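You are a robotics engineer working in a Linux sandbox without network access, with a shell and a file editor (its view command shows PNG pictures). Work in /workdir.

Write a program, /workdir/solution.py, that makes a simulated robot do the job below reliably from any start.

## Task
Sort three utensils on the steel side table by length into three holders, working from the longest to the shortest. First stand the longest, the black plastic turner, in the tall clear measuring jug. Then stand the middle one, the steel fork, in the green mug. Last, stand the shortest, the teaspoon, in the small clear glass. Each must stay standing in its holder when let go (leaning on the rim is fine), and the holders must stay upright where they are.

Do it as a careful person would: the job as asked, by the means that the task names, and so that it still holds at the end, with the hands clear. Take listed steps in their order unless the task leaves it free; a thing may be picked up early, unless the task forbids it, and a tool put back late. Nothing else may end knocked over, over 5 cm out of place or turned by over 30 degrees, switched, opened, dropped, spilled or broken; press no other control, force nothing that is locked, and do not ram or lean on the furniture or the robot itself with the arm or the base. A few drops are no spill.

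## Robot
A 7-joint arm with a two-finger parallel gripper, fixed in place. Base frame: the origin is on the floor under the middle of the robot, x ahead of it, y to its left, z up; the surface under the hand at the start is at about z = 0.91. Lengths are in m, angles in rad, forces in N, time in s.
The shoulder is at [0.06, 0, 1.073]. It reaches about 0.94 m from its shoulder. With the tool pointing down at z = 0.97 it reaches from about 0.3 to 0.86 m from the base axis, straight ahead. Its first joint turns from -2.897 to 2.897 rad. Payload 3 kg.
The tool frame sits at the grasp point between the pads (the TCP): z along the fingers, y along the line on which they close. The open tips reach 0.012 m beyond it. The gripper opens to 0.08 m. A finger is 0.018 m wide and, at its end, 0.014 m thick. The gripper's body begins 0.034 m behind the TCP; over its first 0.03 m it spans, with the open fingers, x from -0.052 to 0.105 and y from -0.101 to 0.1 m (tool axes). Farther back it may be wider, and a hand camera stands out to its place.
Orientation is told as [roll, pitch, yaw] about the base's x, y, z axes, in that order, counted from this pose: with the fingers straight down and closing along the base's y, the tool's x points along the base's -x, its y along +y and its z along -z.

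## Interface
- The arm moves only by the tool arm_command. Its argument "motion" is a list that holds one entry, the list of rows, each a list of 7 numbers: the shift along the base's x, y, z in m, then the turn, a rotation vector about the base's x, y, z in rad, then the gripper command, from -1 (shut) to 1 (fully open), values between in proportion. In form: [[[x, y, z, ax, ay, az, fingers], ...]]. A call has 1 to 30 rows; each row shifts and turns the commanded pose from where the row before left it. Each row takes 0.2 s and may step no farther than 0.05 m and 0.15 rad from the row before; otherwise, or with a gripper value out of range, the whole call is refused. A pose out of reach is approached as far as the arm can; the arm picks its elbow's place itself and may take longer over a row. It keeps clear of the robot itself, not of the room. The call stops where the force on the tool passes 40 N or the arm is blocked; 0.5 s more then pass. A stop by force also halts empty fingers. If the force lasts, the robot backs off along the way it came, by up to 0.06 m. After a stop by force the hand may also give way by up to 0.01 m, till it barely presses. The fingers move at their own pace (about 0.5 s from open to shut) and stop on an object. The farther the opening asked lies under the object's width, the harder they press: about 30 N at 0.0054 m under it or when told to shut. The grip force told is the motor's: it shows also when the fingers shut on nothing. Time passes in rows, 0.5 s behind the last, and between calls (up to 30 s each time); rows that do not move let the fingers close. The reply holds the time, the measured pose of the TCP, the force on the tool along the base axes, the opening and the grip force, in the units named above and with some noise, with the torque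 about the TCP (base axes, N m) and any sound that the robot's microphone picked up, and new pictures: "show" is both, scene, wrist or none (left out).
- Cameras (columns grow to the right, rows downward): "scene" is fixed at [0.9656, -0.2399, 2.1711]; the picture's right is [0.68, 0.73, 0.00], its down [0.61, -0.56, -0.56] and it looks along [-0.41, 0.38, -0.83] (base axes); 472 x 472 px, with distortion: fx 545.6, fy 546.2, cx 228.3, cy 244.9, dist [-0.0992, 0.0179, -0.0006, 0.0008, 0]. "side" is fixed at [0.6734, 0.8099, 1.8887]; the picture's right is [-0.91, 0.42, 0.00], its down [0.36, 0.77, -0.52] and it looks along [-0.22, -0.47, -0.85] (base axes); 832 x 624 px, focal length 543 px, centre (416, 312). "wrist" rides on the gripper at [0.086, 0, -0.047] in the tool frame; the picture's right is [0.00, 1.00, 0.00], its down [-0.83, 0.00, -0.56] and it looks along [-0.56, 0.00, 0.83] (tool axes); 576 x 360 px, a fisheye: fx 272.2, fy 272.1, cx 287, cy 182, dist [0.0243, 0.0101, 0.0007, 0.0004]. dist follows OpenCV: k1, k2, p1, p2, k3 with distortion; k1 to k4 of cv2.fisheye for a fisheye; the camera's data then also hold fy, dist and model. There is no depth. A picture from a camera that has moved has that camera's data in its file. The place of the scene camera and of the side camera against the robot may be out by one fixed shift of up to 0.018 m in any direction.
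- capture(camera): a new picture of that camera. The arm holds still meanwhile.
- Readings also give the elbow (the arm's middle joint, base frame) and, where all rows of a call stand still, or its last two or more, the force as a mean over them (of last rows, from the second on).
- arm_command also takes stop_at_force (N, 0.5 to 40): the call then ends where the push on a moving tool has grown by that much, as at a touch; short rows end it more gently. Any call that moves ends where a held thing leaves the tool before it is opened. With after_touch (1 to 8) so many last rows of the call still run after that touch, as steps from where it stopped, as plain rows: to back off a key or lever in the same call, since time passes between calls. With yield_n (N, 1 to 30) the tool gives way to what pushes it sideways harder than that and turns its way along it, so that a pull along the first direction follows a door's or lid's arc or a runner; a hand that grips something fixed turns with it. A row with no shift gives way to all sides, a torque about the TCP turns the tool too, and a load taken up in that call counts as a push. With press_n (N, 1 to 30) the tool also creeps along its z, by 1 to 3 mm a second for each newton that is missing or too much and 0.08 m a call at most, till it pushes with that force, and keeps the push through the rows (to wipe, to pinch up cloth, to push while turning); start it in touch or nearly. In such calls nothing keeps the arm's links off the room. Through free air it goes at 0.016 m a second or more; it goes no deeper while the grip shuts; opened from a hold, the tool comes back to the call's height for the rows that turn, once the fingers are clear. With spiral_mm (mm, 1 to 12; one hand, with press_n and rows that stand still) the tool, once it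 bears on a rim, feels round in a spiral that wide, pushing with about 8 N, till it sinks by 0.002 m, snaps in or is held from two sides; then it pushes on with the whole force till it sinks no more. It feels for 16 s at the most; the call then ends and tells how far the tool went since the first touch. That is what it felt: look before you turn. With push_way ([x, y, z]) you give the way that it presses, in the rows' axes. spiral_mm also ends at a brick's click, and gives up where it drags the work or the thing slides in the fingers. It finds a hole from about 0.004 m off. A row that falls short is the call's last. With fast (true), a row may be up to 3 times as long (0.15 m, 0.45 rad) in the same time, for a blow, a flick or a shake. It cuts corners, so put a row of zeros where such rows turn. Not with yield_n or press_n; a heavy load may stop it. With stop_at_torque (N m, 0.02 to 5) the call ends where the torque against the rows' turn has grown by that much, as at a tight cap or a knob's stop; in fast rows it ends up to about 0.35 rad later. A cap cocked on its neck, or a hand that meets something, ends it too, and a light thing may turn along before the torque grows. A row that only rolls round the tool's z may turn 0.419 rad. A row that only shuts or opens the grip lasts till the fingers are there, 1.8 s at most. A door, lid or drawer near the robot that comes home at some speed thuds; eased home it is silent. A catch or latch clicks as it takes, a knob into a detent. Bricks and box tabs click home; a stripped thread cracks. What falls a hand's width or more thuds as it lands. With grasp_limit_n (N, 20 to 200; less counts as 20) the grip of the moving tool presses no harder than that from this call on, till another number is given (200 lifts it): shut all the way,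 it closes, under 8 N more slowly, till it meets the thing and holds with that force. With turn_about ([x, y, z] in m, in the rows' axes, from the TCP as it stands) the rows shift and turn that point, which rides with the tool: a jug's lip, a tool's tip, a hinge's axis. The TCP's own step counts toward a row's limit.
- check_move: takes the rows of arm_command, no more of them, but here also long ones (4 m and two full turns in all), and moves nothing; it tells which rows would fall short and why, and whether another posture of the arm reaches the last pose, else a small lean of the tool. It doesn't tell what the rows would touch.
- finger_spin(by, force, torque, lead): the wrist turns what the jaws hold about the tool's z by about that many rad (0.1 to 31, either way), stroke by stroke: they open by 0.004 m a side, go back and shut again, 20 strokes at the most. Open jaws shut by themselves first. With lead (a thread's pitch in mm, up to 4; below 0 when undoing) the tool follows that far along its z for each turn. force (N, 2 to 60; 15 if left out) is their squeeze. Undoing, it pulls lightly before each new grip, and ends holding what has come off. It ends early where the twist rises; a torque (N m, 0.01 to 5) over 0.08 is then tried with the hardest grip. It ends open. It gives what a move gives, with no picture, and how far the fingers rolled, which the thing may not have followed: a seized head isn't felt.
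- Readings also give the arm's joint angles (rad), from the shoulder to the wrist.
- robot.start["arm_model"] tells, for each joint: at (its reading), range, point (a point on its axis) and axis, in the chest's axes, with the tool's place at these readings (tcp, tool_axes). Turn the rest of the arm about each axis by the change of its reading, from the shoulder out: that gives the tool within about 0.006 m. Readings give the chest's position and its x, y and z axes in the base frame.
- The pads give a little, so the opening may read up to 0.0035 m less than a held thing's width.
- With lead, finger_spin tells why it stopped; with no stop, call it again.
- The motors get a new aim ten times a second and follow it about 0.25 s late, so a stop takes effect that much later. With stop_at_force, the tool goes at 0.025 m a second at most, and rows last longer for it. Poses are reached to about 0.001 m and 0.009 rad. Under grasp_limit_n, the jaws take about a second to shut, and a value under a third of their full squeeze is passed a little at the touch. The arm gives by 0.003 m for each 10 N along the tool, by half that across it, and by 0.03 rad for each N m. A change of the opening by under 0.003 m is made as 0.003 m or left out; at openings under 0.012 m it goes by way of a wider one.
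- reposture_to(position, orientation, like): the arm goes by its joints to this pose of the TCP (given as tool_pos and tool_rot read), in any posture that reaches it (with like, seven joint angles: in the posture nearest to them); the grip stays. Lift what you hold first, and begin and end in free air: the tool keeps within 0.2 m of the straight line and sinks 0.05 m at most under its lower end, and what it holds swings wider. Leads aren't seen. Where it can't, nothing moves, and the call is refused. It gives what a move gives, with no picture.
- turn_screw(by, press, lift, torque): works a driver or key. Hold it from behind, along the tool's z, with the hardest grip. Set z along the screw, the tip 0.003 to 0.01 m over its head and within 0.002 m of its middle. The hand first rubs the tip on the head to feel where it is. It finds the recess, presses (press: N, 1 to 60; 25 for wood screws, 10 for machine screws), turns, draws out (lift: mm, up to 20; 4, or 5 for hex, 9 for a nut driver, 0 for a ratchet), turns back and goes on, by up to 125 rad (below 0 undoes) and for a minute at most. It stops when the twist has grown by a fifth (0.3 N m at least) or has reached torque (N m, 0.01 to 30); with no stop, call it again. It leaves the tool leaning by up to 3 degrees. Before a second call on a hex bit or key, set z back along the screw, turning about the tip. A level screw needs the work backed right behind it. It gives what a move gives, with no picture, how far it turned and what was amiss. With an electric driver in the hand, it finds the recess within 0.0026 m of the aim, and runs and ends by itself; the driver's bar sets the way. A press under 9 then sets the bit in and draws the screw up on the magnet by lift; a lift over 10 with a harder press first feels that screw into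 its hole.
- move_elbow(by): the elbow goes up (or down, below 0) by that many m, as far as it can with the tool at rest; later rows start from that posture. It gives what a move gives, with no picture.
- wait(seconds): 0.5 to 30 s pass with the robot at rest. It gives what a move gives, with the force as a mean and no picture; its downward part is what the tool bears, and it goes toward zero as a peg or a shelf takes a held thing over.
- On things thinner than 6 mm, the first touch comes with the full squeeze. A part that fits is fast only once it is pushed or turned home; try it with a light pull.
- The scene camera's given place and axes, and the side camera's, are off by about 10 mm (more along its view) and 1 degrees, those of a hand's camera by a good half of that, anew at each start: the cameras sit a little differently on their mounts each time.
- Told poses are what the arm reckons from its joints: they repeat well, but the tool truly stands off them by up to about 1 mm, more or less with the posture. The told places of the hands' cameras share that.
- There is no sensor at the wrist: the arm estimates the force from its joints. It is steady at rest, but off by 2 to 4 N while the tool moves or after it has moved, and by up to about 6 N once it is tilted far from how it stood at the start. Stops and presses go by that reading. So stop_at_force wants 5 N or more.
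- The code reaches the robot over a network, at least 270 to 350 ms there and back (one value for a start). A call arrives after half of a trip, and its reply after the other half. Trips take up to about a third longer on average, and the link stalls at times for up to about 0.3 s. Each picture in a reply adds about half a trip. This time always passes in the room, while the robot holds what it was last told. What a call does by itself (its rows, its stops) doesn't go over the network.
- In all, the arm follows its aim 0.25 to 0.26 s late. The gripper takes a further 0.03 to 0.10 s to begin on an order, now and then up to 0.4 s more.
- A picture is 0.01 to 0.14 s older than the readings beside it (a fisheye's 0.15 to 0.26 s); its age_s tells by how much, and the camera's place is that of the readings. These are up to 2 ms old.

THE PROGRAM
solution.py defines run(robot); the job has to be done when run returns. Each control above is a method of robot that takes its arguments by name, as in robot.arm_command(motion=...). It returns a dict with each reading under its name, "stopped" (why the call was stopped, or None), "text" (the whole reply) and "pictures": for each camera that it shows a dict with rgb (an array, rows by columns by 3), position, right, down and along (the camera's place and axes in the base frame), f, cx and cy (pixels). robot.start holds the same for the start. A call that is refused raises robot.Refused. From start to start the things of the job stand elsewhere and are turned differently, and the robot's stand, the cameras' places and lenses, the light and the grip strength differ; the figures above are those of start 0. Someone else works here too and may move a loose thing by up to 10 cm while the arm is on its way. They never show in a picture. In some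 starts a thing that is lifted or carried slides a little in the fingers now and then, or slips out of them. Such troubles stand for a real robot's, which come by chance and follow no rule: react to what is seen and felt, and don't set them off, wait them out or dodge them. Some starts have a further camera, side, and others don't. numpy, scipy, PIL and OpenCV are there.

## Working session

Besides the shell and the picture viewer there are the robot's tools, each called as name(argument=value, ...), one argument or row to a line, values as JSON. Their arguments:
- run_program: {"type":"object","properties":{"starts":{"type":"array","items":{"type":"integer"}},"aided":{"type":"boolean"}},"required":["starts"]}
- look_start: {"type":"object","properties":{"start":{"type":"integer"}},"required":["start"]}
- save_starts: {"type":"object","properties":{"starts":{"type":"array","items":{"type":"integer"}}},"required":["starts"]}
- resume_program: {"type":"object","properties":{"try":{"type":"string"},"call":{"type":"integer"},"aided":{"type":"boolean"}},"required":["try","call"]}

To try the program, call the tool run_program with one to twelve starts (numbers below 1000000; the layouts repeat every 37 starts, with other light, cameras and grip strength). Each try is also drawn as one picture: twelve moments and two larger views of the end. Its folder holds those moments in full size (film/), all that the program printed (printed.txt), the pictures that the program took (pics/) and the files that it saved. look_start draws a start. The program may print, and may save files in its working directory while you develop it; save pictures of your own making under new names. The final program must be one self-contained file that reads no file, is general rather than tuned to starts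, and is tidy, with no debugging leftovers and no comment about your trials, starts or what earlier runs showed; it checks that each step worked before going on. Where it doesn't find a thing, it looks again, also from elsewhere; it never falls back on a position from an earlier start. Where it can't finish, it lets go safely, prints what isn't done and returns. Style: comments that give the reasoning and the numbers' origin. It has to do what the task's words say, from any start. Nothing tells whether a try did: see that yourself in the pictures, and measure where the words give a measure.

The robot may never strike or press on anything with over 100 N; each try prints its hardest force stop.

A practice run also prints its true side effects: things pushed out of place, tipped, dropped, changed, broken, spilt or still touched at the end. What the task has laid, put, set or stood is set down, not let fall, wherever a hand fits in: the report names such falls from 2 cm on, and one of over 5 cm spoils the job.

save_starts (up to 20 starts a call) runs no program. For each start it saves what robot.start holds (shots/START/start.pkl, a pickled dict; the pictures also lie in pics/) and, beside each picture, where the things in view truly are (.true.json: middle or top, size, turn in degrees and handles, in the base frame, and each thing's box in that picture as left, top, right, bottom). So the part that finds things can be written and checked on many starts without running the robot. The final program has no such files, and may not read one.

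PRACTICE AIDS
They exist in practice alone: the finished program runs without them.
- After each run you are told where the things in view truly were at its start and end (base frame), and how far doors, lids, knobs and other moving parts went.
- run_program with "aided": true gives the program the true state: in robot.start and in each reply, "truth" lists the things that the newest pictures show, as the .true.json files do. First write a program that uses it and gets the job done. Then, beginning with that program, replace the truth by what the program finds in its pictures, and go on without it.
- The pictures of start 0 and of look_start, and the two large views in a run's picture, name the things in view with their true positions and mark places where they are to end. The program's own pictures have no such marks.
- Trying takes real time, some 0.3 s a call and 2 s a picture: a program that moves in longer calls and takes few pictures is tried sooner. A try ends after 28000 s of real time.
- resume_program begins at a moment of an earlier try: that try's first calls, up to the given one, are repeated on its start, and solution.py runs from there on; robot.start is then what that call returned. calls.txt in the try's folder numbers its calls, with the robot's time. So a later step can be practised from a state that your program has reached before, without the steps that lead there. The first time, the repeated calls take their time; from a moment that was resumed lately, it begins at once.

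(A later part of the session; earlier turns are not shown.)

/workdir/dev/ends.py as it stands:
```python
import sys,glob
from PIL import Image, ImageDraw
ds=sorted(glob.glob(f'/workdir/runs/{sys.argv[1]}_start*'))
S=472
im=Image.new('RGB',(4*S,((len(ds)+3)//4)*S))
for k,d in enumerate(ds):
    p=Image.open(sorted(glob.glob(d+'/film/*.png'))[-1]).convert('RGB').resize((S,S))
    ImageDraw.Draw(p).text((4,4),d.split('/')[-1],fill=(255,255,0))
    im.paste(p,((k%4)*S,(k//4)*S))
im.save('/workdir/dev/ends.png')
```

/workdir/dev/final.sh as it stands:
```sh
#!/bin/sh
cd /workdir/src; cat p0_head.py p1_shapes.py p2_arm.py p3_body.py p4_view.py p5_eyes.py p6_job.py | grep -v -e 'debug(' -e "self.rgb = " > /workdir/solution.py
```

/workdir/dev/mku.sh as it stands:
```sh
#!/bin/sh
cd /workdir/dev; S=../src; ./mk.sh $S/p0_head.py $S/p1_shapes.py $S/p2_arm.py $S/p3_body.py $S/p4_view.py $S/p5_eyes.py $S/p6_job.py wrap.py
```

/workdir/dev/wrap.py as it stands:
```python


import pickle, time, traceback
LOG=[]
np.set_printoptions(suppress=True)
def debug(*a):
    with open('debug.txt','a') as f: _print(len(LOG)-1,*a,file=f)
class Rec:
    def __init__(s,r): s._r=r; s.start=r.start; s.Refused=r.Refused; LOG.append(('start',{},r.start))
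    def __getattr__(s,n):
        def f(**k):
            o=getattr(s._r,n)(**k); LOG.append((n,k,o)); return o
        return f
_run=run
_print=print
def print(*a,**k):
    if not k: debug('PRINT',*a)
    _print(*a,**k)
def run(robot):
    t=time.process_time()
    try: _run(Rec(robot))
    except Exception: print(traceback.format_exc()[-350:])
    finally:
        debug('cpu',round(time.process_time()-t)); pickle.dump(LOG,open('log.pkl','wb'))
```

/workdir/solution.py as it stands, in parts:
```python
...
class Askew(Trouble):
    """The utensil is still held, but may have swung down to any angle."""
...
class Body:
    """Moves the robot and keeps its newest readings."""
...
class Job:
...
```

resume_program(
  try="023_start223",
  call=72,
  aided=true,
)

```text
start 223: the program ran to its end; ended at 483 s after 135 calls; force stops 0; side effects: none; picture: runs/029_start223/film.png
truly, at the start (base frame, m): black turner middle [0.222, 0.323, 0.932], turned -85.0 degrees; measuring jug middle [0.473, 0.031, 0.982], turned 103.0 degrees; fork middle [0.723, 0.206, 0.921], turned -123.0 degrees; tea mug middle [0.548, 0.21, 0.957], turned 0.0 degrees; teaspoon middle [0.764, 0.419, 0.917], turned -129.0 degrees; small glass middle [0.322, 0.522, 0.95], turned 117.0 degrees
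truly, at the end (base frame, m): black turner middle [0.461, 0.034, 1.009], turned 131.0 degrees; measuring jug middle [0.473, 0.031, 0.982], turned 102.0 degrees; fork middle [0.511, 0.191, 0.998], turned 46.0 degrees; tea mug middle [0.547, 0.209, 0.957], turned 0.0 degrees; teaspoon middle [0.306, 0.515, 0.976], turned 26.0 degrees; small glass middle [0.322, 0.522, 0.95], turned 117.0 degrees; ham slice middle [0.149, 0.67, 0.956], its own corners [[0.185, 0.655, 0.956], [0.119, 0.702, 0.954], [0.102, 0.678, 0.958], [0.161, 0.63, 0.953]], 30% lying open; ham slice middle [0.142, 0.655, 0.95], its own corners [[0.199, 0.651, 0.95], [0.136, 0.713, 0.95], [0.082, 0.678, 0.95], [0.152, 0.597, 0.95]], 100% lying open; ham slice middle [0.114, 0.623, 0.958], its own corners [[0.155, 0.601, 0.952], [0.082, 0.658, 0.95], [0.078, 0.653, 0.953], [0.163, 0.597, 0.955]], 28% lying open; cured ham slice middle [0.087, 0.532, 0.953], its own corners [[0.105, 0.572, 0.953], [0.046, 0.515, 0.951], [0.068, 0.488, 0.957], [0.13, 0.548, 0.955]], 64% lying open; greasing pad middle [0.403, 0.757, 0.942], turned 135.0 degrees; white dish middle [0.207, 0.372, 0.921], turned 135.0 degrees; ham slice middle [0.072, 0.592, 0.95], its own corners [[0.132, 0.574, 0.95], [0.066, 0.649, 0.95], [0.015, 0.613, 0.95], [0.077, 0.533, 0.95]], 100% lying open; drain shelf middle [0.073, 0.591, 0.931], turned 133.0 degrees; ham slice middle [0.044, 0.577, 0.961], its own corners [[0.061, 0.58, 0.976], [0.037, 0.603, 0.964], [0.021, 0.558, 0.966], [0.056, 0.561, 0.969]], 46% lying open; ham pan middle [0.073, 0.591, 0.943], turned 133.0 degrees
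Trouble: the utensil has rolled in the fingers
['fork', 'teaspoon', 'turner']
```

```bash
cd /workdir/dev; grep -E "pick|shut|lay|laid|PRINT|stand|hand" ../runs/029_start223/debug.txt | cut -c1-110 | head -16; ./mku.sh; cat >> ../solution.py <<'E'

_check=Body.check; _seen={}; _hold=Job.hold
def hold(self,shape=None,held=None,dangling=False):
    _hold(self,shape,held,dangling); self.body.what=shape
Job.hold=hold
def check(self,goal):
    _check(self,goal)
    w=getattr(self,'what',None)
    if w:
        _seen[w]=_seen.get(w,0)+1
        if _seen[w]==2: raise Askew('pretend '+w.name)
Body.check=check
E
```

```text
1 PRINT Trouble: the utensil has rolled in the fingers
2 lay 349 100 1.52
12 laid stopped in row 9: the force on the tool changed by as much as was asked; the commanded pose now lies o
21 pick turner 10 1.68 [[0.656, -0.0, 0.755], [-0.067, 0.0, 0.004]]
29 shut 0.0238
37 hand 0.82 0.83 13
37 stand turner 21 0.72
43 hand 0.83 0.84 14
55 stands turner 11.6 [[0.57, 359.05], [0.55, 420.14]]
55 pick fork 4 1.33 [[0.307, -0.0, -0.952], [-0.028, -0.0, 0.015]]
65 shut 0.0079
71 hand 0.54 0.54 2
71 stand fork 15 0.82
76 hand 0.59 0.57 9
88 stands fork 11.1 [[0.58, 184.48], [0.52, 271.42]]
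88 pick teaspoon 113 3.72 [[-0.21, -0.0, -0.978], [-0.01, -0.0, 0.014]]
```

run_program(
  starts=[200,207,210,212],
  aided=true,
)

```text
start 200: the program ran to its end; ended at 566 s after 249 calls; force stops 0; side effects: none; picture: runs/030_start200/film.png
truly, at the start (base frame, m): black turner middle [0.435, 0.122, 0.932], turned -129.0 degrees; measuring jug middle [0.466, -0.405, 0.982], turned -142.0 degrees; fork middle [0.759, -0.149, 0.921], turned -93.0 degrees; tea mug middle [0.545, -0.086, 0.957], turned 126.0 degrees; teaspoon middle [0.645, 0.094, 0.917], turned 123.0 degrees; small glass middle [0.881, -0.108, 0.95], turned -167.0 degrees
truly, at the end (base frame, m): black turner middle [0.478, -0.372, 1.009], turned 89.0 degrees; measuring jug middle [0.466, -0.405, 0.982], turned -142.0 degrees; fork middle [0.532, -0.088, 0.997], turned -31.0 degrees; tea mug middle [0.545, -0.086, 0.957], turned 125.0 degrees; teaspoon middle [0.89, -0.124, 0.975], turned 118.0 degrees; small glass middle [0.881, -0.108, 0.95], turned -167.0 degrees
Trouble: pretend turner.
Trouble: pretend fork.
Trouble: the fork is not where it was.
Trouble: pretend teaspoon.
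The turner stands in the measuring jug.
The fork stands in the green mug.
The teaspoon stands in the small glass.

start 207: the program ran to its end; ended at 506 s after 227 calls; force stops 0; side effects: none; picture: runs/030_start207/film.png
truly, at the start (base frame, m): black turner middle [0.222, 0.394, 0.932], turned -85.0 degrees; measuring jug middle [0.595, 0.013, 0.982], turned 73.0 degrees; fork middle [0.494, 0.314, 0.921], turned 110.0 degrees; tea mug middle [0.709, 0.226, 0.957], turned 34.0 degrees; teaspoon middle [0.361, 0.67, 0.917], turned -62.0 degrees; small glass middle [0.551, 0.668, 0.95], turned -49.0 degrees
truly, at the end (base frame, m): black turner middle [0.605, -0.02, 1.009], turned -53.0 degrees; measuring jug middle [0.595, 0.013, 0.982], turned 73.0 degrees; fork middle [0.718, 0.206, 0.998], turned 153.0 degrees; tea mug middle [0.708, 0.226, 0.957], turned 34.0 degrees; teaspoon middle [0.545, 0.685, 0.975], turned -74.0 degrees; small glass middle [0.551, 0.668, 0.95], turned -49.0 degrees; greasing pad middle [0.403, 0.827, 0.942], turned 135.0 degrees
Trouble: pretend turner.
Trouble: pretend fork.
Trouble: pretend teaspoon.
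The turner stands in the measuring jug.
The fork stands in the green mug.
The teaspoon stands in the small glass.

start 210: the program ran to its end; ended at 505 s after 217 calls; force stops 0; side effects: none; picture: runs/030_start210/film.png
truly, at the start (base frame, m): black turner middle [0.186, 0.358, 0.932], turned -85.0 degrees; measuring jug middle [0.866, 0.134, 0.982], turned 3.0 degrees; fork middle [0.518, 0.548, 0.921], turned -116.0 degrees; tea mug middle [0.481, 0.266, 0.957], turned -149.0 degrees; teaspoon middle [0.682, 0.459, 0.917], turned -117.0 degrees; small glass middle [0.39, 0.415, 0.95], turned 146.0 degrees
truly, at the end (base frame, m): black turner middle [0.873, 0.124, 1.009], turned -24.0 degrees; measuring jug middle [0.866, 0.134, 0.982], turned 3.0 degrees; fork middle [0.471, 0.268, 0.998], turned 16.0 degrees; tea mug middle [0.481, 0.267, 0.957], turned -149.0 degrees; teaspoon middle [0.371, 0.417, 0.975], turned -6.0 degrees; small glass middle [0.389, 0.415, 0.95], turned 146.0 degrees; white dish middle [0.172, 0.407, 0.921], turned 135.0 degrees
Trouble: pretend turner.
Trouble: pretend fork.
Trouble: pretend teaspoon.
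The turner stands in the measuring jug.
The fork stands in the green mug.
The teaspoon stands in the small glass.

start 212: the program ran to its end; ended at 695 s after 315 calls; force stops 0; side effects: none; picture: runs/030_start212/film.png
truly, at the start (base frame, m): black turner middle [0.151, 0.394, 0.932], turned -85.0 degrees; measuring jug middle [0.631, 0.041, 0.982], turned -132.0 degrees; fork middle [0.728, 0.488, 0.921], turned 56.0 degrees; tea mug middle [0.485, 0.165, 0.957], turned 178.0 degrees; teaspoon middle [0.573, 0.693, 0.917], turned 39.0 degrees; small glass middle [0.554, 0.563, 0.95], turned -64.0 degrees; white dish middle [0.136, 0.443, 0.921], turned 135.0 degrees
truly, at the end (base frame, m): black turner middle [0.657, 0.035, 1.009], turned -48.0 degrees; measuring jug middle [0.631, 0.041, 0.982], turned -132.0 degrees; fork middle [0.521, 0.184, 0.998], turned -136.0 degrees; tea mug middle [0.485, 0.166, 0.957], turned 178.0 degrees; teaspoon middle [0.556, 0.581, 0.976], turned -94.0 degrees; small glass middle [0.554, 0.563, 0.95], turned -64.0 degrees; greasing pad middle [0.332, 0.827, 0.942], turned 135.0 degrees
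Trouble: pretend turner.
Trouble: pretend fork.
Trouble: the utensil slipped out of the fingers.
Trouble: pretend teaspoon.
Trouble: the utensil slipped out of the fingers.
Trouble: the utensil has rolled in the fingers.
The turner stands in the measuring jug.
The fork stands in the green mug.
The teaspoon stands in the small glass.
```

```bash
cd /workdir/dev; grep -E "pick|shut|lay|laid|PRINT" ../runs/030_start212/debug.txt | cut -c1-90 | tail -14; ./final.sh; cd ..; python -m py_compile solution.py && echo compiled; awk 'length>120{print FILENAME": "FNR}' solution.py; grep -n "debug\|truth\|open(\|pickle" solution.py; python -m pyflakes solution.py 2>&1 | head; diff dev/final_022.py solution.py | grep '^>' | grep -E '#|"""' | cut -c1-125; cp solution.py dev/final_031.py
```

```text
195 laid None [-0.6  0.1  0.8]
218 pick teaspoon 0 0.63 [[0.572, -0.0, -0.82], [-0.028, -0.0, 0.016]]
227 shut 0.0066
228 PRINT Trouble: the utensil slipped out of the fingers.
239 pick teaspoon 0 0.58 [[0.572, -0.0, -0.82], [-0.028, 0.0, 0.016]]
248 shut 0.0061
251 PRINT Trouble: the utensil has rolled in the fingers.
252 lay 821 116 1.12
259 laid stopped in row 8: the force on the tool changed by as much as was asked; the comm
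285 pick teaspoon 0 0.58 [[0.572, -0.0, -0.82], [-0.028, 0.0, 0.016]]
293 shut 0.0062
315 PRINT The turner stands in the measuring jug.
315 PRINT The fork stands in the green mug.
315 PRINT The teaspoon stands in the small glass.
compiled
python3.13: No module named pyflakes
>     """The utensil is still held, but may have swung down to any angle."""
>         """Balls over all the places to which its far end can swing down: up to plumb, and a little beyond."""
>         axis = unit(np.cross(self.far_end(held), [0, 0, 1]))  # the tool's z pointed down as it gripped
> # The holds leave the fingers 13 mm or more over the rim when the head stands on the floor; the
> # turner's second one is for when it lies face down, with its handle's end flat on the table.
>         self.load, self.load_width = NO_LOAD, 0   # balls over what is held, and the opening that it took
>         # Each handle is under half as thick as it is wide, and a small slide along it changes little.
>         # A load is checked every 70 mm: if it swings down, it then goes 40 mm at most past the route's room.
>     """With the first hold and the greatest tilt, the hand stays highest as it stands the utensil."""
>     """Moves to these poses, told backward, with a utensil whose far end may hang down at any angle.
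>     """
>         self.dangling = False                 # whether it may have swung down from that pose
>         self.laid = []                        # utensils, once for each time that they were laid aside
>         """The held utensil's width, edge to edge, at the fingers."""
>         # Each time that it has been laid aside, a poorer direct grip will do, lest that go on for ever.
>             self.body.go(tool, stop_at_force=15)  # enough to swing it between the pads
>         """Goes straight up till the TCP is that high over the table."""
>             self.rise(JUG.top + 1.2 * norm(shape.far_end(self.held)))  # it may hang into the tallest holder
```

run_program(
  starts=[224,225,226,227,228,229,230,231,232,233,234,235],
)

```text
start 224: the program ran to its end; ended at 386 s after 182 calls; force stops 0; side effects: none; picture: runs/031_start224/film.png
truly, at the start (base frame, m): black turner middle [0.222, 0.394, 0.932], turned -85.0 degrees; measuring jug middle [0.548, 0.058, 0.982], turned -127.0 degrees; fork middle [0.525, 0.401, 0.921], turned 135.0 degrees; tea mug middle [0.446, 0.337, 0.957], turned -22.0 degrees; teaspoon middle [0.709, 0.426, 0.917], turned -166.0 degrees; small glass middle [0.639, 0.649, 0.95], turned -6.0 degrees
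truly, at the end (base frame, m): black turner middle [0.572, 0.051, 1.009], turned -50.0 degrees; measuring jug middle [0.548, 0.057, 0.982], turned -127.0 degrees; fork middle [0.403, 0.339, 0.998], turned 14.0 degrees; tea mug middle [0.446, 0.337, 0.957], turned -22.0 degrees; teaspoon middle [0.656, 0.655, 0.975], turned -162.0 degrees; small glass middle [0.639, 0.649, 0.95], turned -6.0 degrees; greasing pad middle [0.403, 0.827, 0.942], turned 135.0 degrees
The turner stands in the measuring jug.
The fork stands in the green mug.
The teaspoon stands in the small glass.

start 225: the program ran to its end; ended at 442 s after 221 calls; force stops 0; side effects: none; picture: runs/031_start225/film.png
truly, at the start (base frame, m): black turner middle [0.186, 0.358, 0.932], turned -85.0 degrees; measuring jug middle [0.593, -0.047, 0.982], turned 34.0 degrees; fork middle [0.747, 0.325, 0.921], turned -19.0 degrees; tea mug middle [0.529, 0.423, 0.957], turned -146.0 degrees; teaspoon middle [0.599, 0.61, 0.917], turned 135.0 degrees; small glass middle [0.445, 0.605, 0.95], turned 49.0 degrees
truly, at the end (base frame, m): black turner middle [0.598, -0.073, 1.009], turned -46.0 degrees; measuring jug middle [0.594, -0.047, 0.982], turned 34.0 degrees; fork middle [0.538, 0.46, 0.998], turned -78.0 degrees; tea mug middle [0.529, 0.424, 0.957], turned -146.0 degrees; teaspoon middle [0.462, 0.61, 0.975], turned -161.0 degrees; small glass middle [0.445, 0.605, 0.95], turned 49.0 degrees; greasing pad middle [0.368, 0.792, 0.942], turned 135.0 degrees; ham slice middle [0.114, 0.706, 0.956], its own corners [[0.149, 0.69, 0.956], [0.084, 0.737, 0.954], [0.067, 0.713, 0.958], [0.126, 0.665, 0.953]], 30% lying open; white dish middle [0.172, 0.407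, 0.921], turned 135.0 degrees; ham slice middle [0.107, 0.691, 0.95], its own corners [[0.164, 0.687, 0.95], [0.1, 0.748, 0.95], [0.047, 0.714, 0.95], [0.116, 0.633, 0.95]], 100% lying open; ham slice middle [0.079, 0.659, 0.958], its own corners [[0.12, 0.637, 0.952], [0.046, 0.693, 0.95], [0.043, 0.688, 0.953], [0.128, 0.633, 0.955]], 28% lying open
Trouble: the utensil slipped out of the fingers.
Trouble: the utensil slipped out of the fingers.
The turner stands in the measuring jug.
The fork stands in the green mug.
The teaspoon stands in the small glass.

start 226: the program ran to its end; ended at 333 s after 160 calls; force stops 0; side effects: none; picture: runs/031_start226/film.png
truly, at the start (base frame, m): black turner middle [0.186, 0.429, 0.932], turned -85.0 degrees; measuring jug middle [0.7, 0.18, 0.982], turned 104.0 degrees; fork middle [0.474, 0.388, 0.921], turned -48.0 degrees; tea mug middle [0.397, 0.233, 0.957], turned 155.0 degrees; teaspoon middle [0.566, 0.46, 0.917], turned -180.0 degrees; small glass middle [0.302, 0.665, 0.95], turned -94.0 degrees
truly, at the end (base frame, m): black turner middle [0.726, 0.155, 1.009], turned -25.0 degrees; measuring jug middle [0.701, 0.18, 0.982], turned 103.0 degrees; fork middle [0.387, 0.227, 0.998], turned -5.0 degrees; tea mug middle [0.398, 0.233, 0.957], turned 155.0 degrees; teaspoon middle [0.285, 0.67, 0.975], turned -16.0 degrees; small glass middle [0.302, 0.665, 0.95], turned -94.0 degrees; ham slice middle [0.114, 0.776, 0.956], its own corners [[0.149, 0.761, 0.956], [0.084, 0.808, 0.954], [0.067, 0.784, 0.958], [0.126, 0.736, 0.953]], 30% lying open; ham slice middle [0.107, 0.761, 0.95], its own corners [[0.164, 0.757, 0.95], [0.1, 0.819, 0.95], [0.047, 0.785, 0.95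], [0.116, 0.704, 0.95]], 100% lying open; ham slice middle [0.079, 0.73, 0.958], its own corners [[0.12, 0.707, 0.952], [0.046, 0.764, 0.95], [0.043, 0.759, 0.953], [0.128, 0.703, 0.955]], 28% lying open; greasing pad middle [0.368, 0.863, 0.942], turned 135.0 degrees; cured ham slice middle [0.052, 0.638, 0.953], its own corners [[0.07, 0.678, 0.953], [0.01, 0.621, 0.951], [0.033, 0.594, 0.957], [0.095, 0.654, 0.955]], 64% lying open; white dish middle [0.172, 0.478, 0.921], turned 135.0 degrees; ham slice middle [0.037, 0.698, 0.95], its own corners [[0.097, 0.681, 0.95], [0.031, 0.755, 0.95], [-0.02, 0.719, 0.95], [0.042, 0.639, 0.95]], 100% lying open; drain shelf middle [0.037, 0.697, 0.931], turned 133.0 degrees; ham slice middle [0.009, 0.683, 0.961], its own corners [[0.026, 0.686, 0.976], [0.002, 0.709, 0.964], [-0.014, 0.664, 0.966], [0.021, 0.667, 0.969]], 46% lying open; ham pan middle [0.037, 0.697, 0.943], turned 133.0 degrees
The turner stands in the measuring jug.
The fork stands in the green mug.
The teaspoon stands in the small glass.

start 227: the program ran to its end; ended at 456 s after 226 calls; force stops 0; side effects: none; picture: runs/031_start227/film.png
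truly, at the start (base frame, m): black turner middle [0.186, 0.288, 0.932], turned -85.0 degrees; measuring jug middle [0.579, -0.139, 0.982], turned -82.0 degrees; fork middle [0.699, 0.047, 0.921], turned -33.0 degrees; tea mug middle [0.43, 0.182, 0.957], turned 102.0 degrees; teaspoon middle [0.655, 0.537, 0.917], turned -139.0 degrees; small glass middle [0.68, 0.252, 0.95], turned -84.0 degrees
truly, at the end (base frame, m): black turner middle [0.594, -0.142, 1.009], turned -47.0 degrees; measuring jug middle [0.579, -0.139, 0.982], turned -83.0 degrees; fork middle [0.42, 0.187, 0.998], turned -60.0 degrees; tea mug middle [0.43, 0.182, 0.957], turned 102.0 degrees; teaspoon middle [0.697, 0.245, 0.976], turned 164.0 degrees; small glass middle [0.68, 0.252, 0.95], turned -84.0 degrees; kitchen roll middle [0.965, 0.095, 1.025], turned 135.0 degrees
Trouble: the utensil slipped out of the fingers.
Trouble: the utensil slipped out of the fingers.
The turner stands in the measuring jug.
The fork stands in the green mug.
The teaspoon stands in the small glass.

start 228: the program ran to its end; ended at 574 s after 288 calls; force stops 1, the hardest at 40 N; side effects: none; picture: runs/031_start228/film.png
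truly, at the start (base frame, m): black turner middle [0.186, 0.358, 0.932], turned -85.0 degrees; measuring jug middle [0.51, 0.01, 0.982], turned -122.0 degrees; fork middle [0.625, 0.297, 0.921], turned -37.0 degrees; tea mug middle [0.418, 0.164, 0.957], turned 50.0 degrees; teaspoon middle [0.522, 0.53, 0.917], turned -77.0 degrees; small glass middle [0.458, 0.409, 0.95], turned -61.0 degrees
truly, at the end (base frame, m): black turner middle [0.533, 0.004, 1.009], turned -49.0 degrees; measuring jug middle [0.51, 0.01, 0.982], turned -122.0 degrees; fork middle [0.402, 0.177, 0.998], turned -88.0 degrees; tea mug middle [0.418, 0.164, 0.957], turned 50.0 degrees; teaspoon middle [0.423, 0.487, 0.976], turned -13.0 degrees; small glass middle [0.44, 0.482, 0.95], turned -61.0 degrees; greasing pad middle [0.368, 0.792, 0.942], turned 135.0 degrees; white dish middle [0.172, 0.407, 0.921], turned 135.0 degrees
Trouble: the utensil slipped out of the fingers.
Trouble: the utensil slipped out of the fingers.
Trouble: the small glass is not where it was.
Trouble: the utensil slipped out of the fingers.
The turner stands in the measuring jug.
The fork stands in the green mug.
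The teaspoon stands in the small glass.

start 229: the program ran to its end; ended at 401 s after 201 calls; force stops 0; side effects: none; picture: runs/031_start229/film.png
truly, at the start (base frame, m): black turner middle [0.186, 0.358, 0.932], turned -85.0 degrees; measuring jug middle [0.493, 0.182, 0.982], turned -168.0 degrees; fork middle [0.783, 0.124, 0.921], turned 76.0 degrees; tea mug middle [0.656, 0.335, 0.957], turned -135.0 degrees; teaspoon middle [0.697, 0.564, 0.917], turned 117.0 degrees; small glass middle [0.33, 0.53, 0.95], turned 116.0 degrees; white dish middle [0.172, 0.407, 0.921], turned 135.0 degrees
truly, at the end (base frame, m): black turner middle [0.523, 0.215, 1.014], turned 63.0 degrees; measuring jug middle [0.494, 0.183, 0.982], turned -167.0 degrees; fork middle [0.691, 0.334, 0.998], turned 152.0 degrees; tea mug middle [0.656, 0.335, 0.957], turned -135.0 degrees; teaspoon middle [0.312, 0.531, 0.975], turned -2.0 degrees; small glass middle [0.33, 0.53, 0.95], turned 116.0 degrees; greasing pad middle [0.368, 0.792, 0.942], turned 135.0 degrees; white dish middle [0.172, 0.407, 0.921], turned 135.0 degrees; ham slice middle [0.114, 0.706, 0.956], its own corners [[0.149, 0.69, 0.956], [0.084, 0.737, 0.954], [0.067, 0.713, 0.958], [0.126, 0.665, 0.953]], 30% lying open; ham slice middle [0.107, 0.691, 0.95], its own corners [[0.164, 0.687, 0.95], [0.1, 0.748, 0.95], [0.047, 0.714, 0.95], [0.116, 0.633, 0.95]], 100% lying open; ham slice middle [0.079, 0.659, 0.958], its own corners [[0.12, 0.637, 0.952], [0.046, 0.693, 0.95], [0.043, 0.688, 0.953], [0.128, 0.633, 0.955]], 28% lying open; cured ham slice middle [0.052, 0.567, 0.953], its own corners [[0.07, 0.608, 0.953], [0.01, 0.55, 0.951], [0.033, 0.523, 0.957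], [0.095, 0.583, 0.955]], 64% lying open; ham slice middle [0.037, 0.627, 0.95], its own corners [[0.097, 0.61, 0.95], [0.031, 0.684, 0.95], [-0.02, 0.649, 0.95], [0.042, 0.568, 0.95]], 100% lying open; drain shelf middle [0.037, 0.626, 0.931], turned 133.0 degrees; ham pan middle [0.037, 0.626, 0.943], turned 133.0 degrees; ham slice middle [0.009, 0.612, 0.961], its own corners [[0.026, 0.615, 0.976], [0.002, 0.639, 0.964], [-0.014, 0.594, 0.966], [0.021, 0.596, 0.969]], 46% lying open
The turner stands in the measuring jug.
The fork stands in the green mug.
The teaspoon stands in the small glass.

start 230: the program ran to its end; ended at 353 s after 176 calls; force stops 0; side effects: none; picture: runs/031_start230/film.png
truly, at the start (base frame, m): black turner middle [0.151, 0.394, 0.932], turned -85.0 degrees; measuring jug middle [0.647, -0.107, 0.982], turned 137.0 degrees; fork middle [0.801, 0.405, 0.921], turned -4.0 degrees; tea mug middle [0.716, 0.152, 0.957], turned -65.0 degrees; teaspoon middle [0.578, 0.358, 0.917], turned 142.0 degrees; small glass middle [0.437, 0.46, 0.95], turned -97.0 degrees
truly, at the end (base frame, m): black turner middle [0.66, -0.142, 1.009], turned -85.0 degrees; measuring jug middle [0.648, -0.108, 0.982], turned 138.0 degrees; fork middle [0.721, 0.192, 0.998], turned -118.0 degrees; tea mug middle [0.716, 0.152, 0.957], turned -65.0 degrees; teaspoon middle [0.424, 0.472, 0.975], turned -45.0 degrees; small glass middle [0.437, 0.46, 0.95], turned -97.0 degrees; white dish middle [0.136, 0.443, 0.921], turned 135.0 degrees
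Trouble: the teaspoon is not where it was.
The turner stands in the measuring jug.
The fork stands in the green mug.
The teaspoon stands in the small glass.

start 231: the program ran to its end; ended at 441 s after 217 calls; force stops 0; side effects: none; picture: runs/031_start231/film.png
truly, at the start (base frame, m): black turner middle [0.186, 0.429, 0.932], turned -85.0 degrees; measuring jug middle [0.675, 0.167, 0.982], turned -83.0 degrees; fork middle [0.757, 0.416, 0.921], turned -2.0 degrees; tea mug middle [0.384, 0.224, 0.957], turned -7.0 degrees; teaspoon middle [0.355, 0.727, 0.917], turned -74.0 degrees; small glass middle [0.434, 0.536, 0.95], turned 118.0 degrees; white dish middle [0.172, 0.478, 0.921], turned 135.0 degrees
truly, at the end (base frame, m): black turner middle [0.696, 0.174, 1.009], turned -16.0 degrees; measuring jug middle [0.676, 0.166, 0.982], turned -83.0 degrees; fork middle [0.347, 0.207, 0.997], turned 47.0 degrees; tea mug middle [0.384, 0.224, 0.957], turned -7.0 degrees; teaspoon middle [0.396, 0.592, 0.975], turned -32.0 degrees; small glass middle [0.411, 0.582, 0.95], turned 120.0 degrees; white dish middle [0.172, 0.478, 0.921], turned 135.0 degrees; greasing pad middle [0.368, 0.863, 0.942], turned 135.0 degrees; ham slice middle [0.114, 0.776, 0.956], its own corners [[0.149, 0.761, 0.956], [0.084, 0.808, 0.954], [0.067, 0.784, 0.958], [0.126, 0.736, 0.953]], 30% lying open; ham slice middle [0.107, 0.761, 0.95], its own corners [[0.164, 0.757, 0.95], [0.1, 0.819, 0.95], [0.047, 0.785, 0.95], [0.116, 0.704, 0.95]], 100% lying open; ham slice middle [0.079, 0.73, 0.958], its own corners [[0.12, 0.707, 0.952], [0.046, 0.764, 0.95], [0.043, 0.759, 0.953], [0.128, 0.703, 0.955]], 28% lying open; cured ham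 slice middle [0.052, 0.638, 0.953], its own corners [[0.07, 0.678, 0.953], [0.01, 0.621, 0.951], [0.033, 0.594, 0.957], [0.095, 0.654, 0.955]], 64% lying open
Trouble: the small glass is not where it was.
The turner stands in the measuring jug.
The fork stands in the green mug.
The teaspoon stands in the small glass.

start 232: the program ran to its end; ended at 439 s after 208 calls; force stops 0; side effects: none; picture: runs/031_start232/film.png
truly, at the start (base frame, m): black turner middle [0.116, 0.358, 0.932], turned -85.0 degrees; measuring jug middle [0.618, 0.115, 0.982], turned 120.0 degrees; fork middle [0.745, 0.439, 0.921], turned 137.0 degrees; tea mug middle [0.256, 0.182, 0.957], turned -177.0 degrees; teaspoon middle [0.438, 0.727, 0.917], turned -124.0 degrees; small glass middle [0.414, 0.337, 0.95], turned 85.0 degrees; white dish middle [0.101, 0.407, 0.921], turned 135.0 degrees
truly, at the end (base frame, m): black turner middle [0.649, 0.096, 1.009], turned -14.0 degrees; measuring jug middle [0.619, 0.115, 0.982], turned 120.0 degrees; fork middle [0.248, 0.182, 0.998], turned 0.0 degrees; tea mug middle [0.257, 0.182, 0.957], turned -177.0 degrees; teaspoon middle [0.398, 0.328, 0.975], turned 30.0 degrees; small glass middle [0.414, 0.337, 0.95], turned 85.0 degrees
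truly, parts that move: pail handle turns from 0 (shut) to 190 (open) degrees: -0 at the start, -0 to -0 on the way, -0 at the end
Trouble: the teaspoon is not where it was.
The turner stands in the measuring jug.
The fork stands in the green mug.
The teaspoon stands in the small glass.

start 233: the program ran to its end; ended at 376 s after 185 calls; force stops 0; side effects: none; picture: runs/031_start233/film.png
truly, at the start (base frame, m): black turner middle [0.151, 0.323, 0.932], turned -85.0 degrees; measuring jug middle [0.554, 0.029, 0.982], turned -22.0 degrees; fork middle [0.67, 0.163, 0.921], turned -59.0 degrees; tea mug middle [0.501, 0.356, 0.957], turned -10.0 degrees; teaspoon middle [0.7, 0.482, 0.917], turned -49.0 degrees; small glass middle [0.385, 0.305, 0.95], turned 59.0 degrees
truly, at the end (base frame, m): black turner middle [0.557, 0.051, 1.009], turned 45.0 degrees; measuring jug middle [0.554, 0.029, 0.982], turned -22.0 degrees; fork middle [0.477, 0.385, 0.998], turned -76.0 degrees; tea mug middle [0.501, 0.357, 0.957], turned -9.0 degrees; teaspoon middle [0.387, 0.324, 0.975], turned -97.0 degrees; small glass middle [0.385, 0.306, 0.95], turned 59.0 degrees; white dish middle [0.136, 0.372, 0.921], turned 135.0 degrees
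Trouble: the utensil slipped out of the fingers.
The turner stands in the measuring jug.
The fork stands in the green mug.
The teaspoon stands in the small glass.

start 234: the program ran to its end; ended at 549 s after 283 calls; force stops 0; side effects: none; picture: runs/031_start234/film.png
truly, at the start (base frame, m): black turner middle [0.151, 0.323, 0.932], turned -85.0 degrees; measuring jug middle [0.389, 0.068, 0.982], turned -31.0 degrees; fork middle [0.699, 0.312, 0.921], turned 166.0 degrees; tea mug middle [0.519, 0.156, 0.957], turned 49.0 degrees; teaspoon middle [0.642, 0.547, 0.917], turned 130.0 degrees; small glass middle [0.491, 0.667, 0.95], turned -11.0 degrees
truly, at the end (base frame, m): black turner middle [0.369, 0.098, 1.009], turned 109.0 degrees; measuring jug middle [0.389, 0.068, 0.982], turned -31.0 degrees; fork middle [0.481, 0.143, 0.997], turned 2.0 degrees; tea mug middle [0.519, 0.156, 0.957], turned 50.0 degrees; teaspoon middle [0.509, 0.671, 0.976], turned -172.0 degrees; small glass middle [0.491, 0.667, 0.95], turned -11.0 degrees; greasing pad middle [0.332, 0.757, 0.942], turned 135.0 degrees
truly, parts that move: pail handle turns from 0 (shut) to 190 (open) degrees: -0 at the start, -0 to -0 on the way, -0 at the end
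Trouble: the fork is not where it was.
Trouble: the utensil slipped out of the fingers.
Trouble: the utensil slipped out of the fingers.
Trouble: the utensil slipped out of the fingers.
Trouble: the utensil slipped out of the fingers.
Trouble: the utensil slipped out of the fingers.
The turner stands in the measuring jug.
The fork stands in the green mug.
The teaspoon stands in the small glass.

start 235: the program ran to its end; ended at 353 s after 179 calls; force stops 0; side effects: none; picture: runs/031_start235/film.png
truly, at the start (base frame, m): black turner middle [0.151, 0.394, 0.932], turned -85.0 degrees; measuring jug middle [0.545, 0.022, 0.982], turned -78.0 degrees; fork middle [0.482, 0.543, 0.921], turned 113.0 degrees; tea mug middle [0.41, 0.283, 0.957], turned -139.0 degrees; teaspoon middle [0.506, 0.67, 0.917], turned -39.0 degrees; small glass middle [0.583, 0.409, 0.95], turned -82.0 degrees
truly, at the end (base frame, m): black turner middle [0.568, 0.021, 1.013], turned -30.0 degrees; measuring jug middle [0.545, 0.022, 0.982], turned -78.0 degrees; fork middle [0.4, 0.307, 0.998], turned -30.0 degrees; tea mug middle [0.41, 0.283, 0.957], turned -139.0 degrees; teaspoon middle [0.575, 0.426, 0.976], turned -67.0 degrees; small glass middle [0.583, 0.41, 0.95], turned -82.0 degrees; kitchen roll middle [0.844, 0.207, 1.025], turned 135.0 degrees
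truly, parts that move: pail handle turns from 0 (shut) to 190 (open) degrees: -0 at the start, -0 to -0 on the way, -0 at the end
The turner stands in the measuring jug.
The fork stands in the green mug.
The teaspoon stands in the small glass.
```

```bash
cd /workdir; cmp solution.py dev/final_031.py && echo same; wc solution.py; ls runs | tail -15; ls runs/031_start228
```

```text
same
 1711 11607 91822 solution.py
030_start207
030_start210
030_start212
031_start224
031_start225
031_start226
031_start227
031_start228
031_start229
031_start230
031_start231
031_start232
031_start233
031_start234
031_start235
calls.txt
film
film.png
pics
printed.txt
solution.py
```

View /workdir/runs/031_start228/film.png

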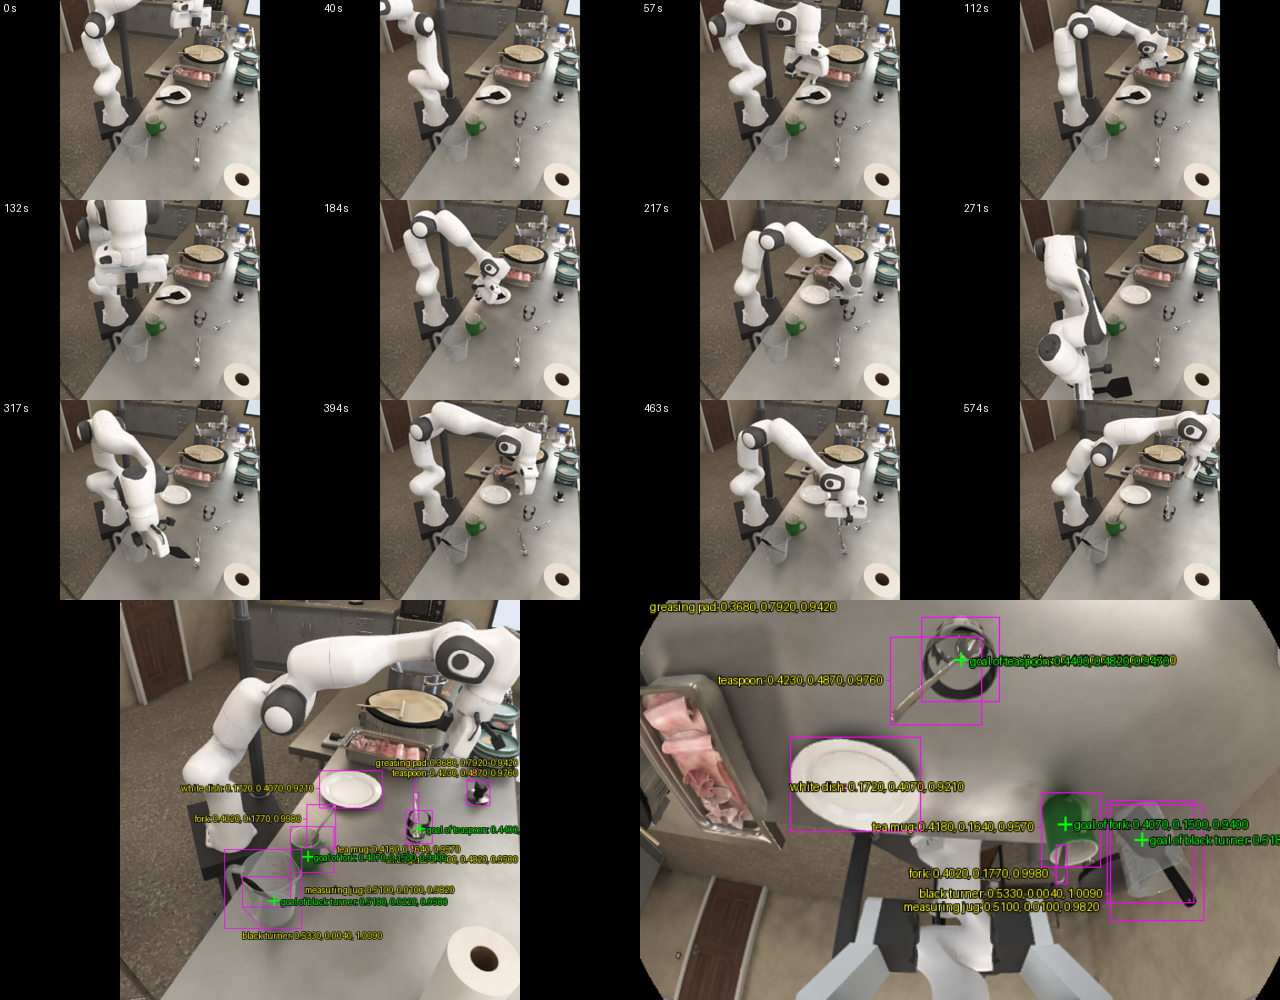

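```bash
cd /workdir; cat runs/031_start228/printed.txt | cut -c1-250; echo; grep -n -i "stop" runs/031_start228/calls.txt | cut -c1-260 | head -20; echo; head -5 runs/031_start228/calls.txt | cut -c1-300; wc -l runs/031_start228/calls.txt
```

```text
Trouble: the utensil slipped out of the fingers.
Trouble: the utensil slipped out of the fingers.
Trouble: the small glass is not where it was.
Trouble: the utensil slipped out of the fingers.
The turner stands in the measuring jug.
The fork stands in the green mug.
The teaspoon stands in the small glass.


1 2.2 s reposture_to
2 3.4 s reposture_to
3 3.8 s capture
4 6.6 s reposture_to
5 8.0 s reposture_to
288 runs/031_start228/calls.txt
```

```bash
cd /workdir; export OMP_NUM_THREADS=1; python dev/ends.py 031; ls -la dev/ends.png
```

```text
-rw-r--r-- 1 agent agent 2075364 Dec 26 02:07 dev/ends.png
```

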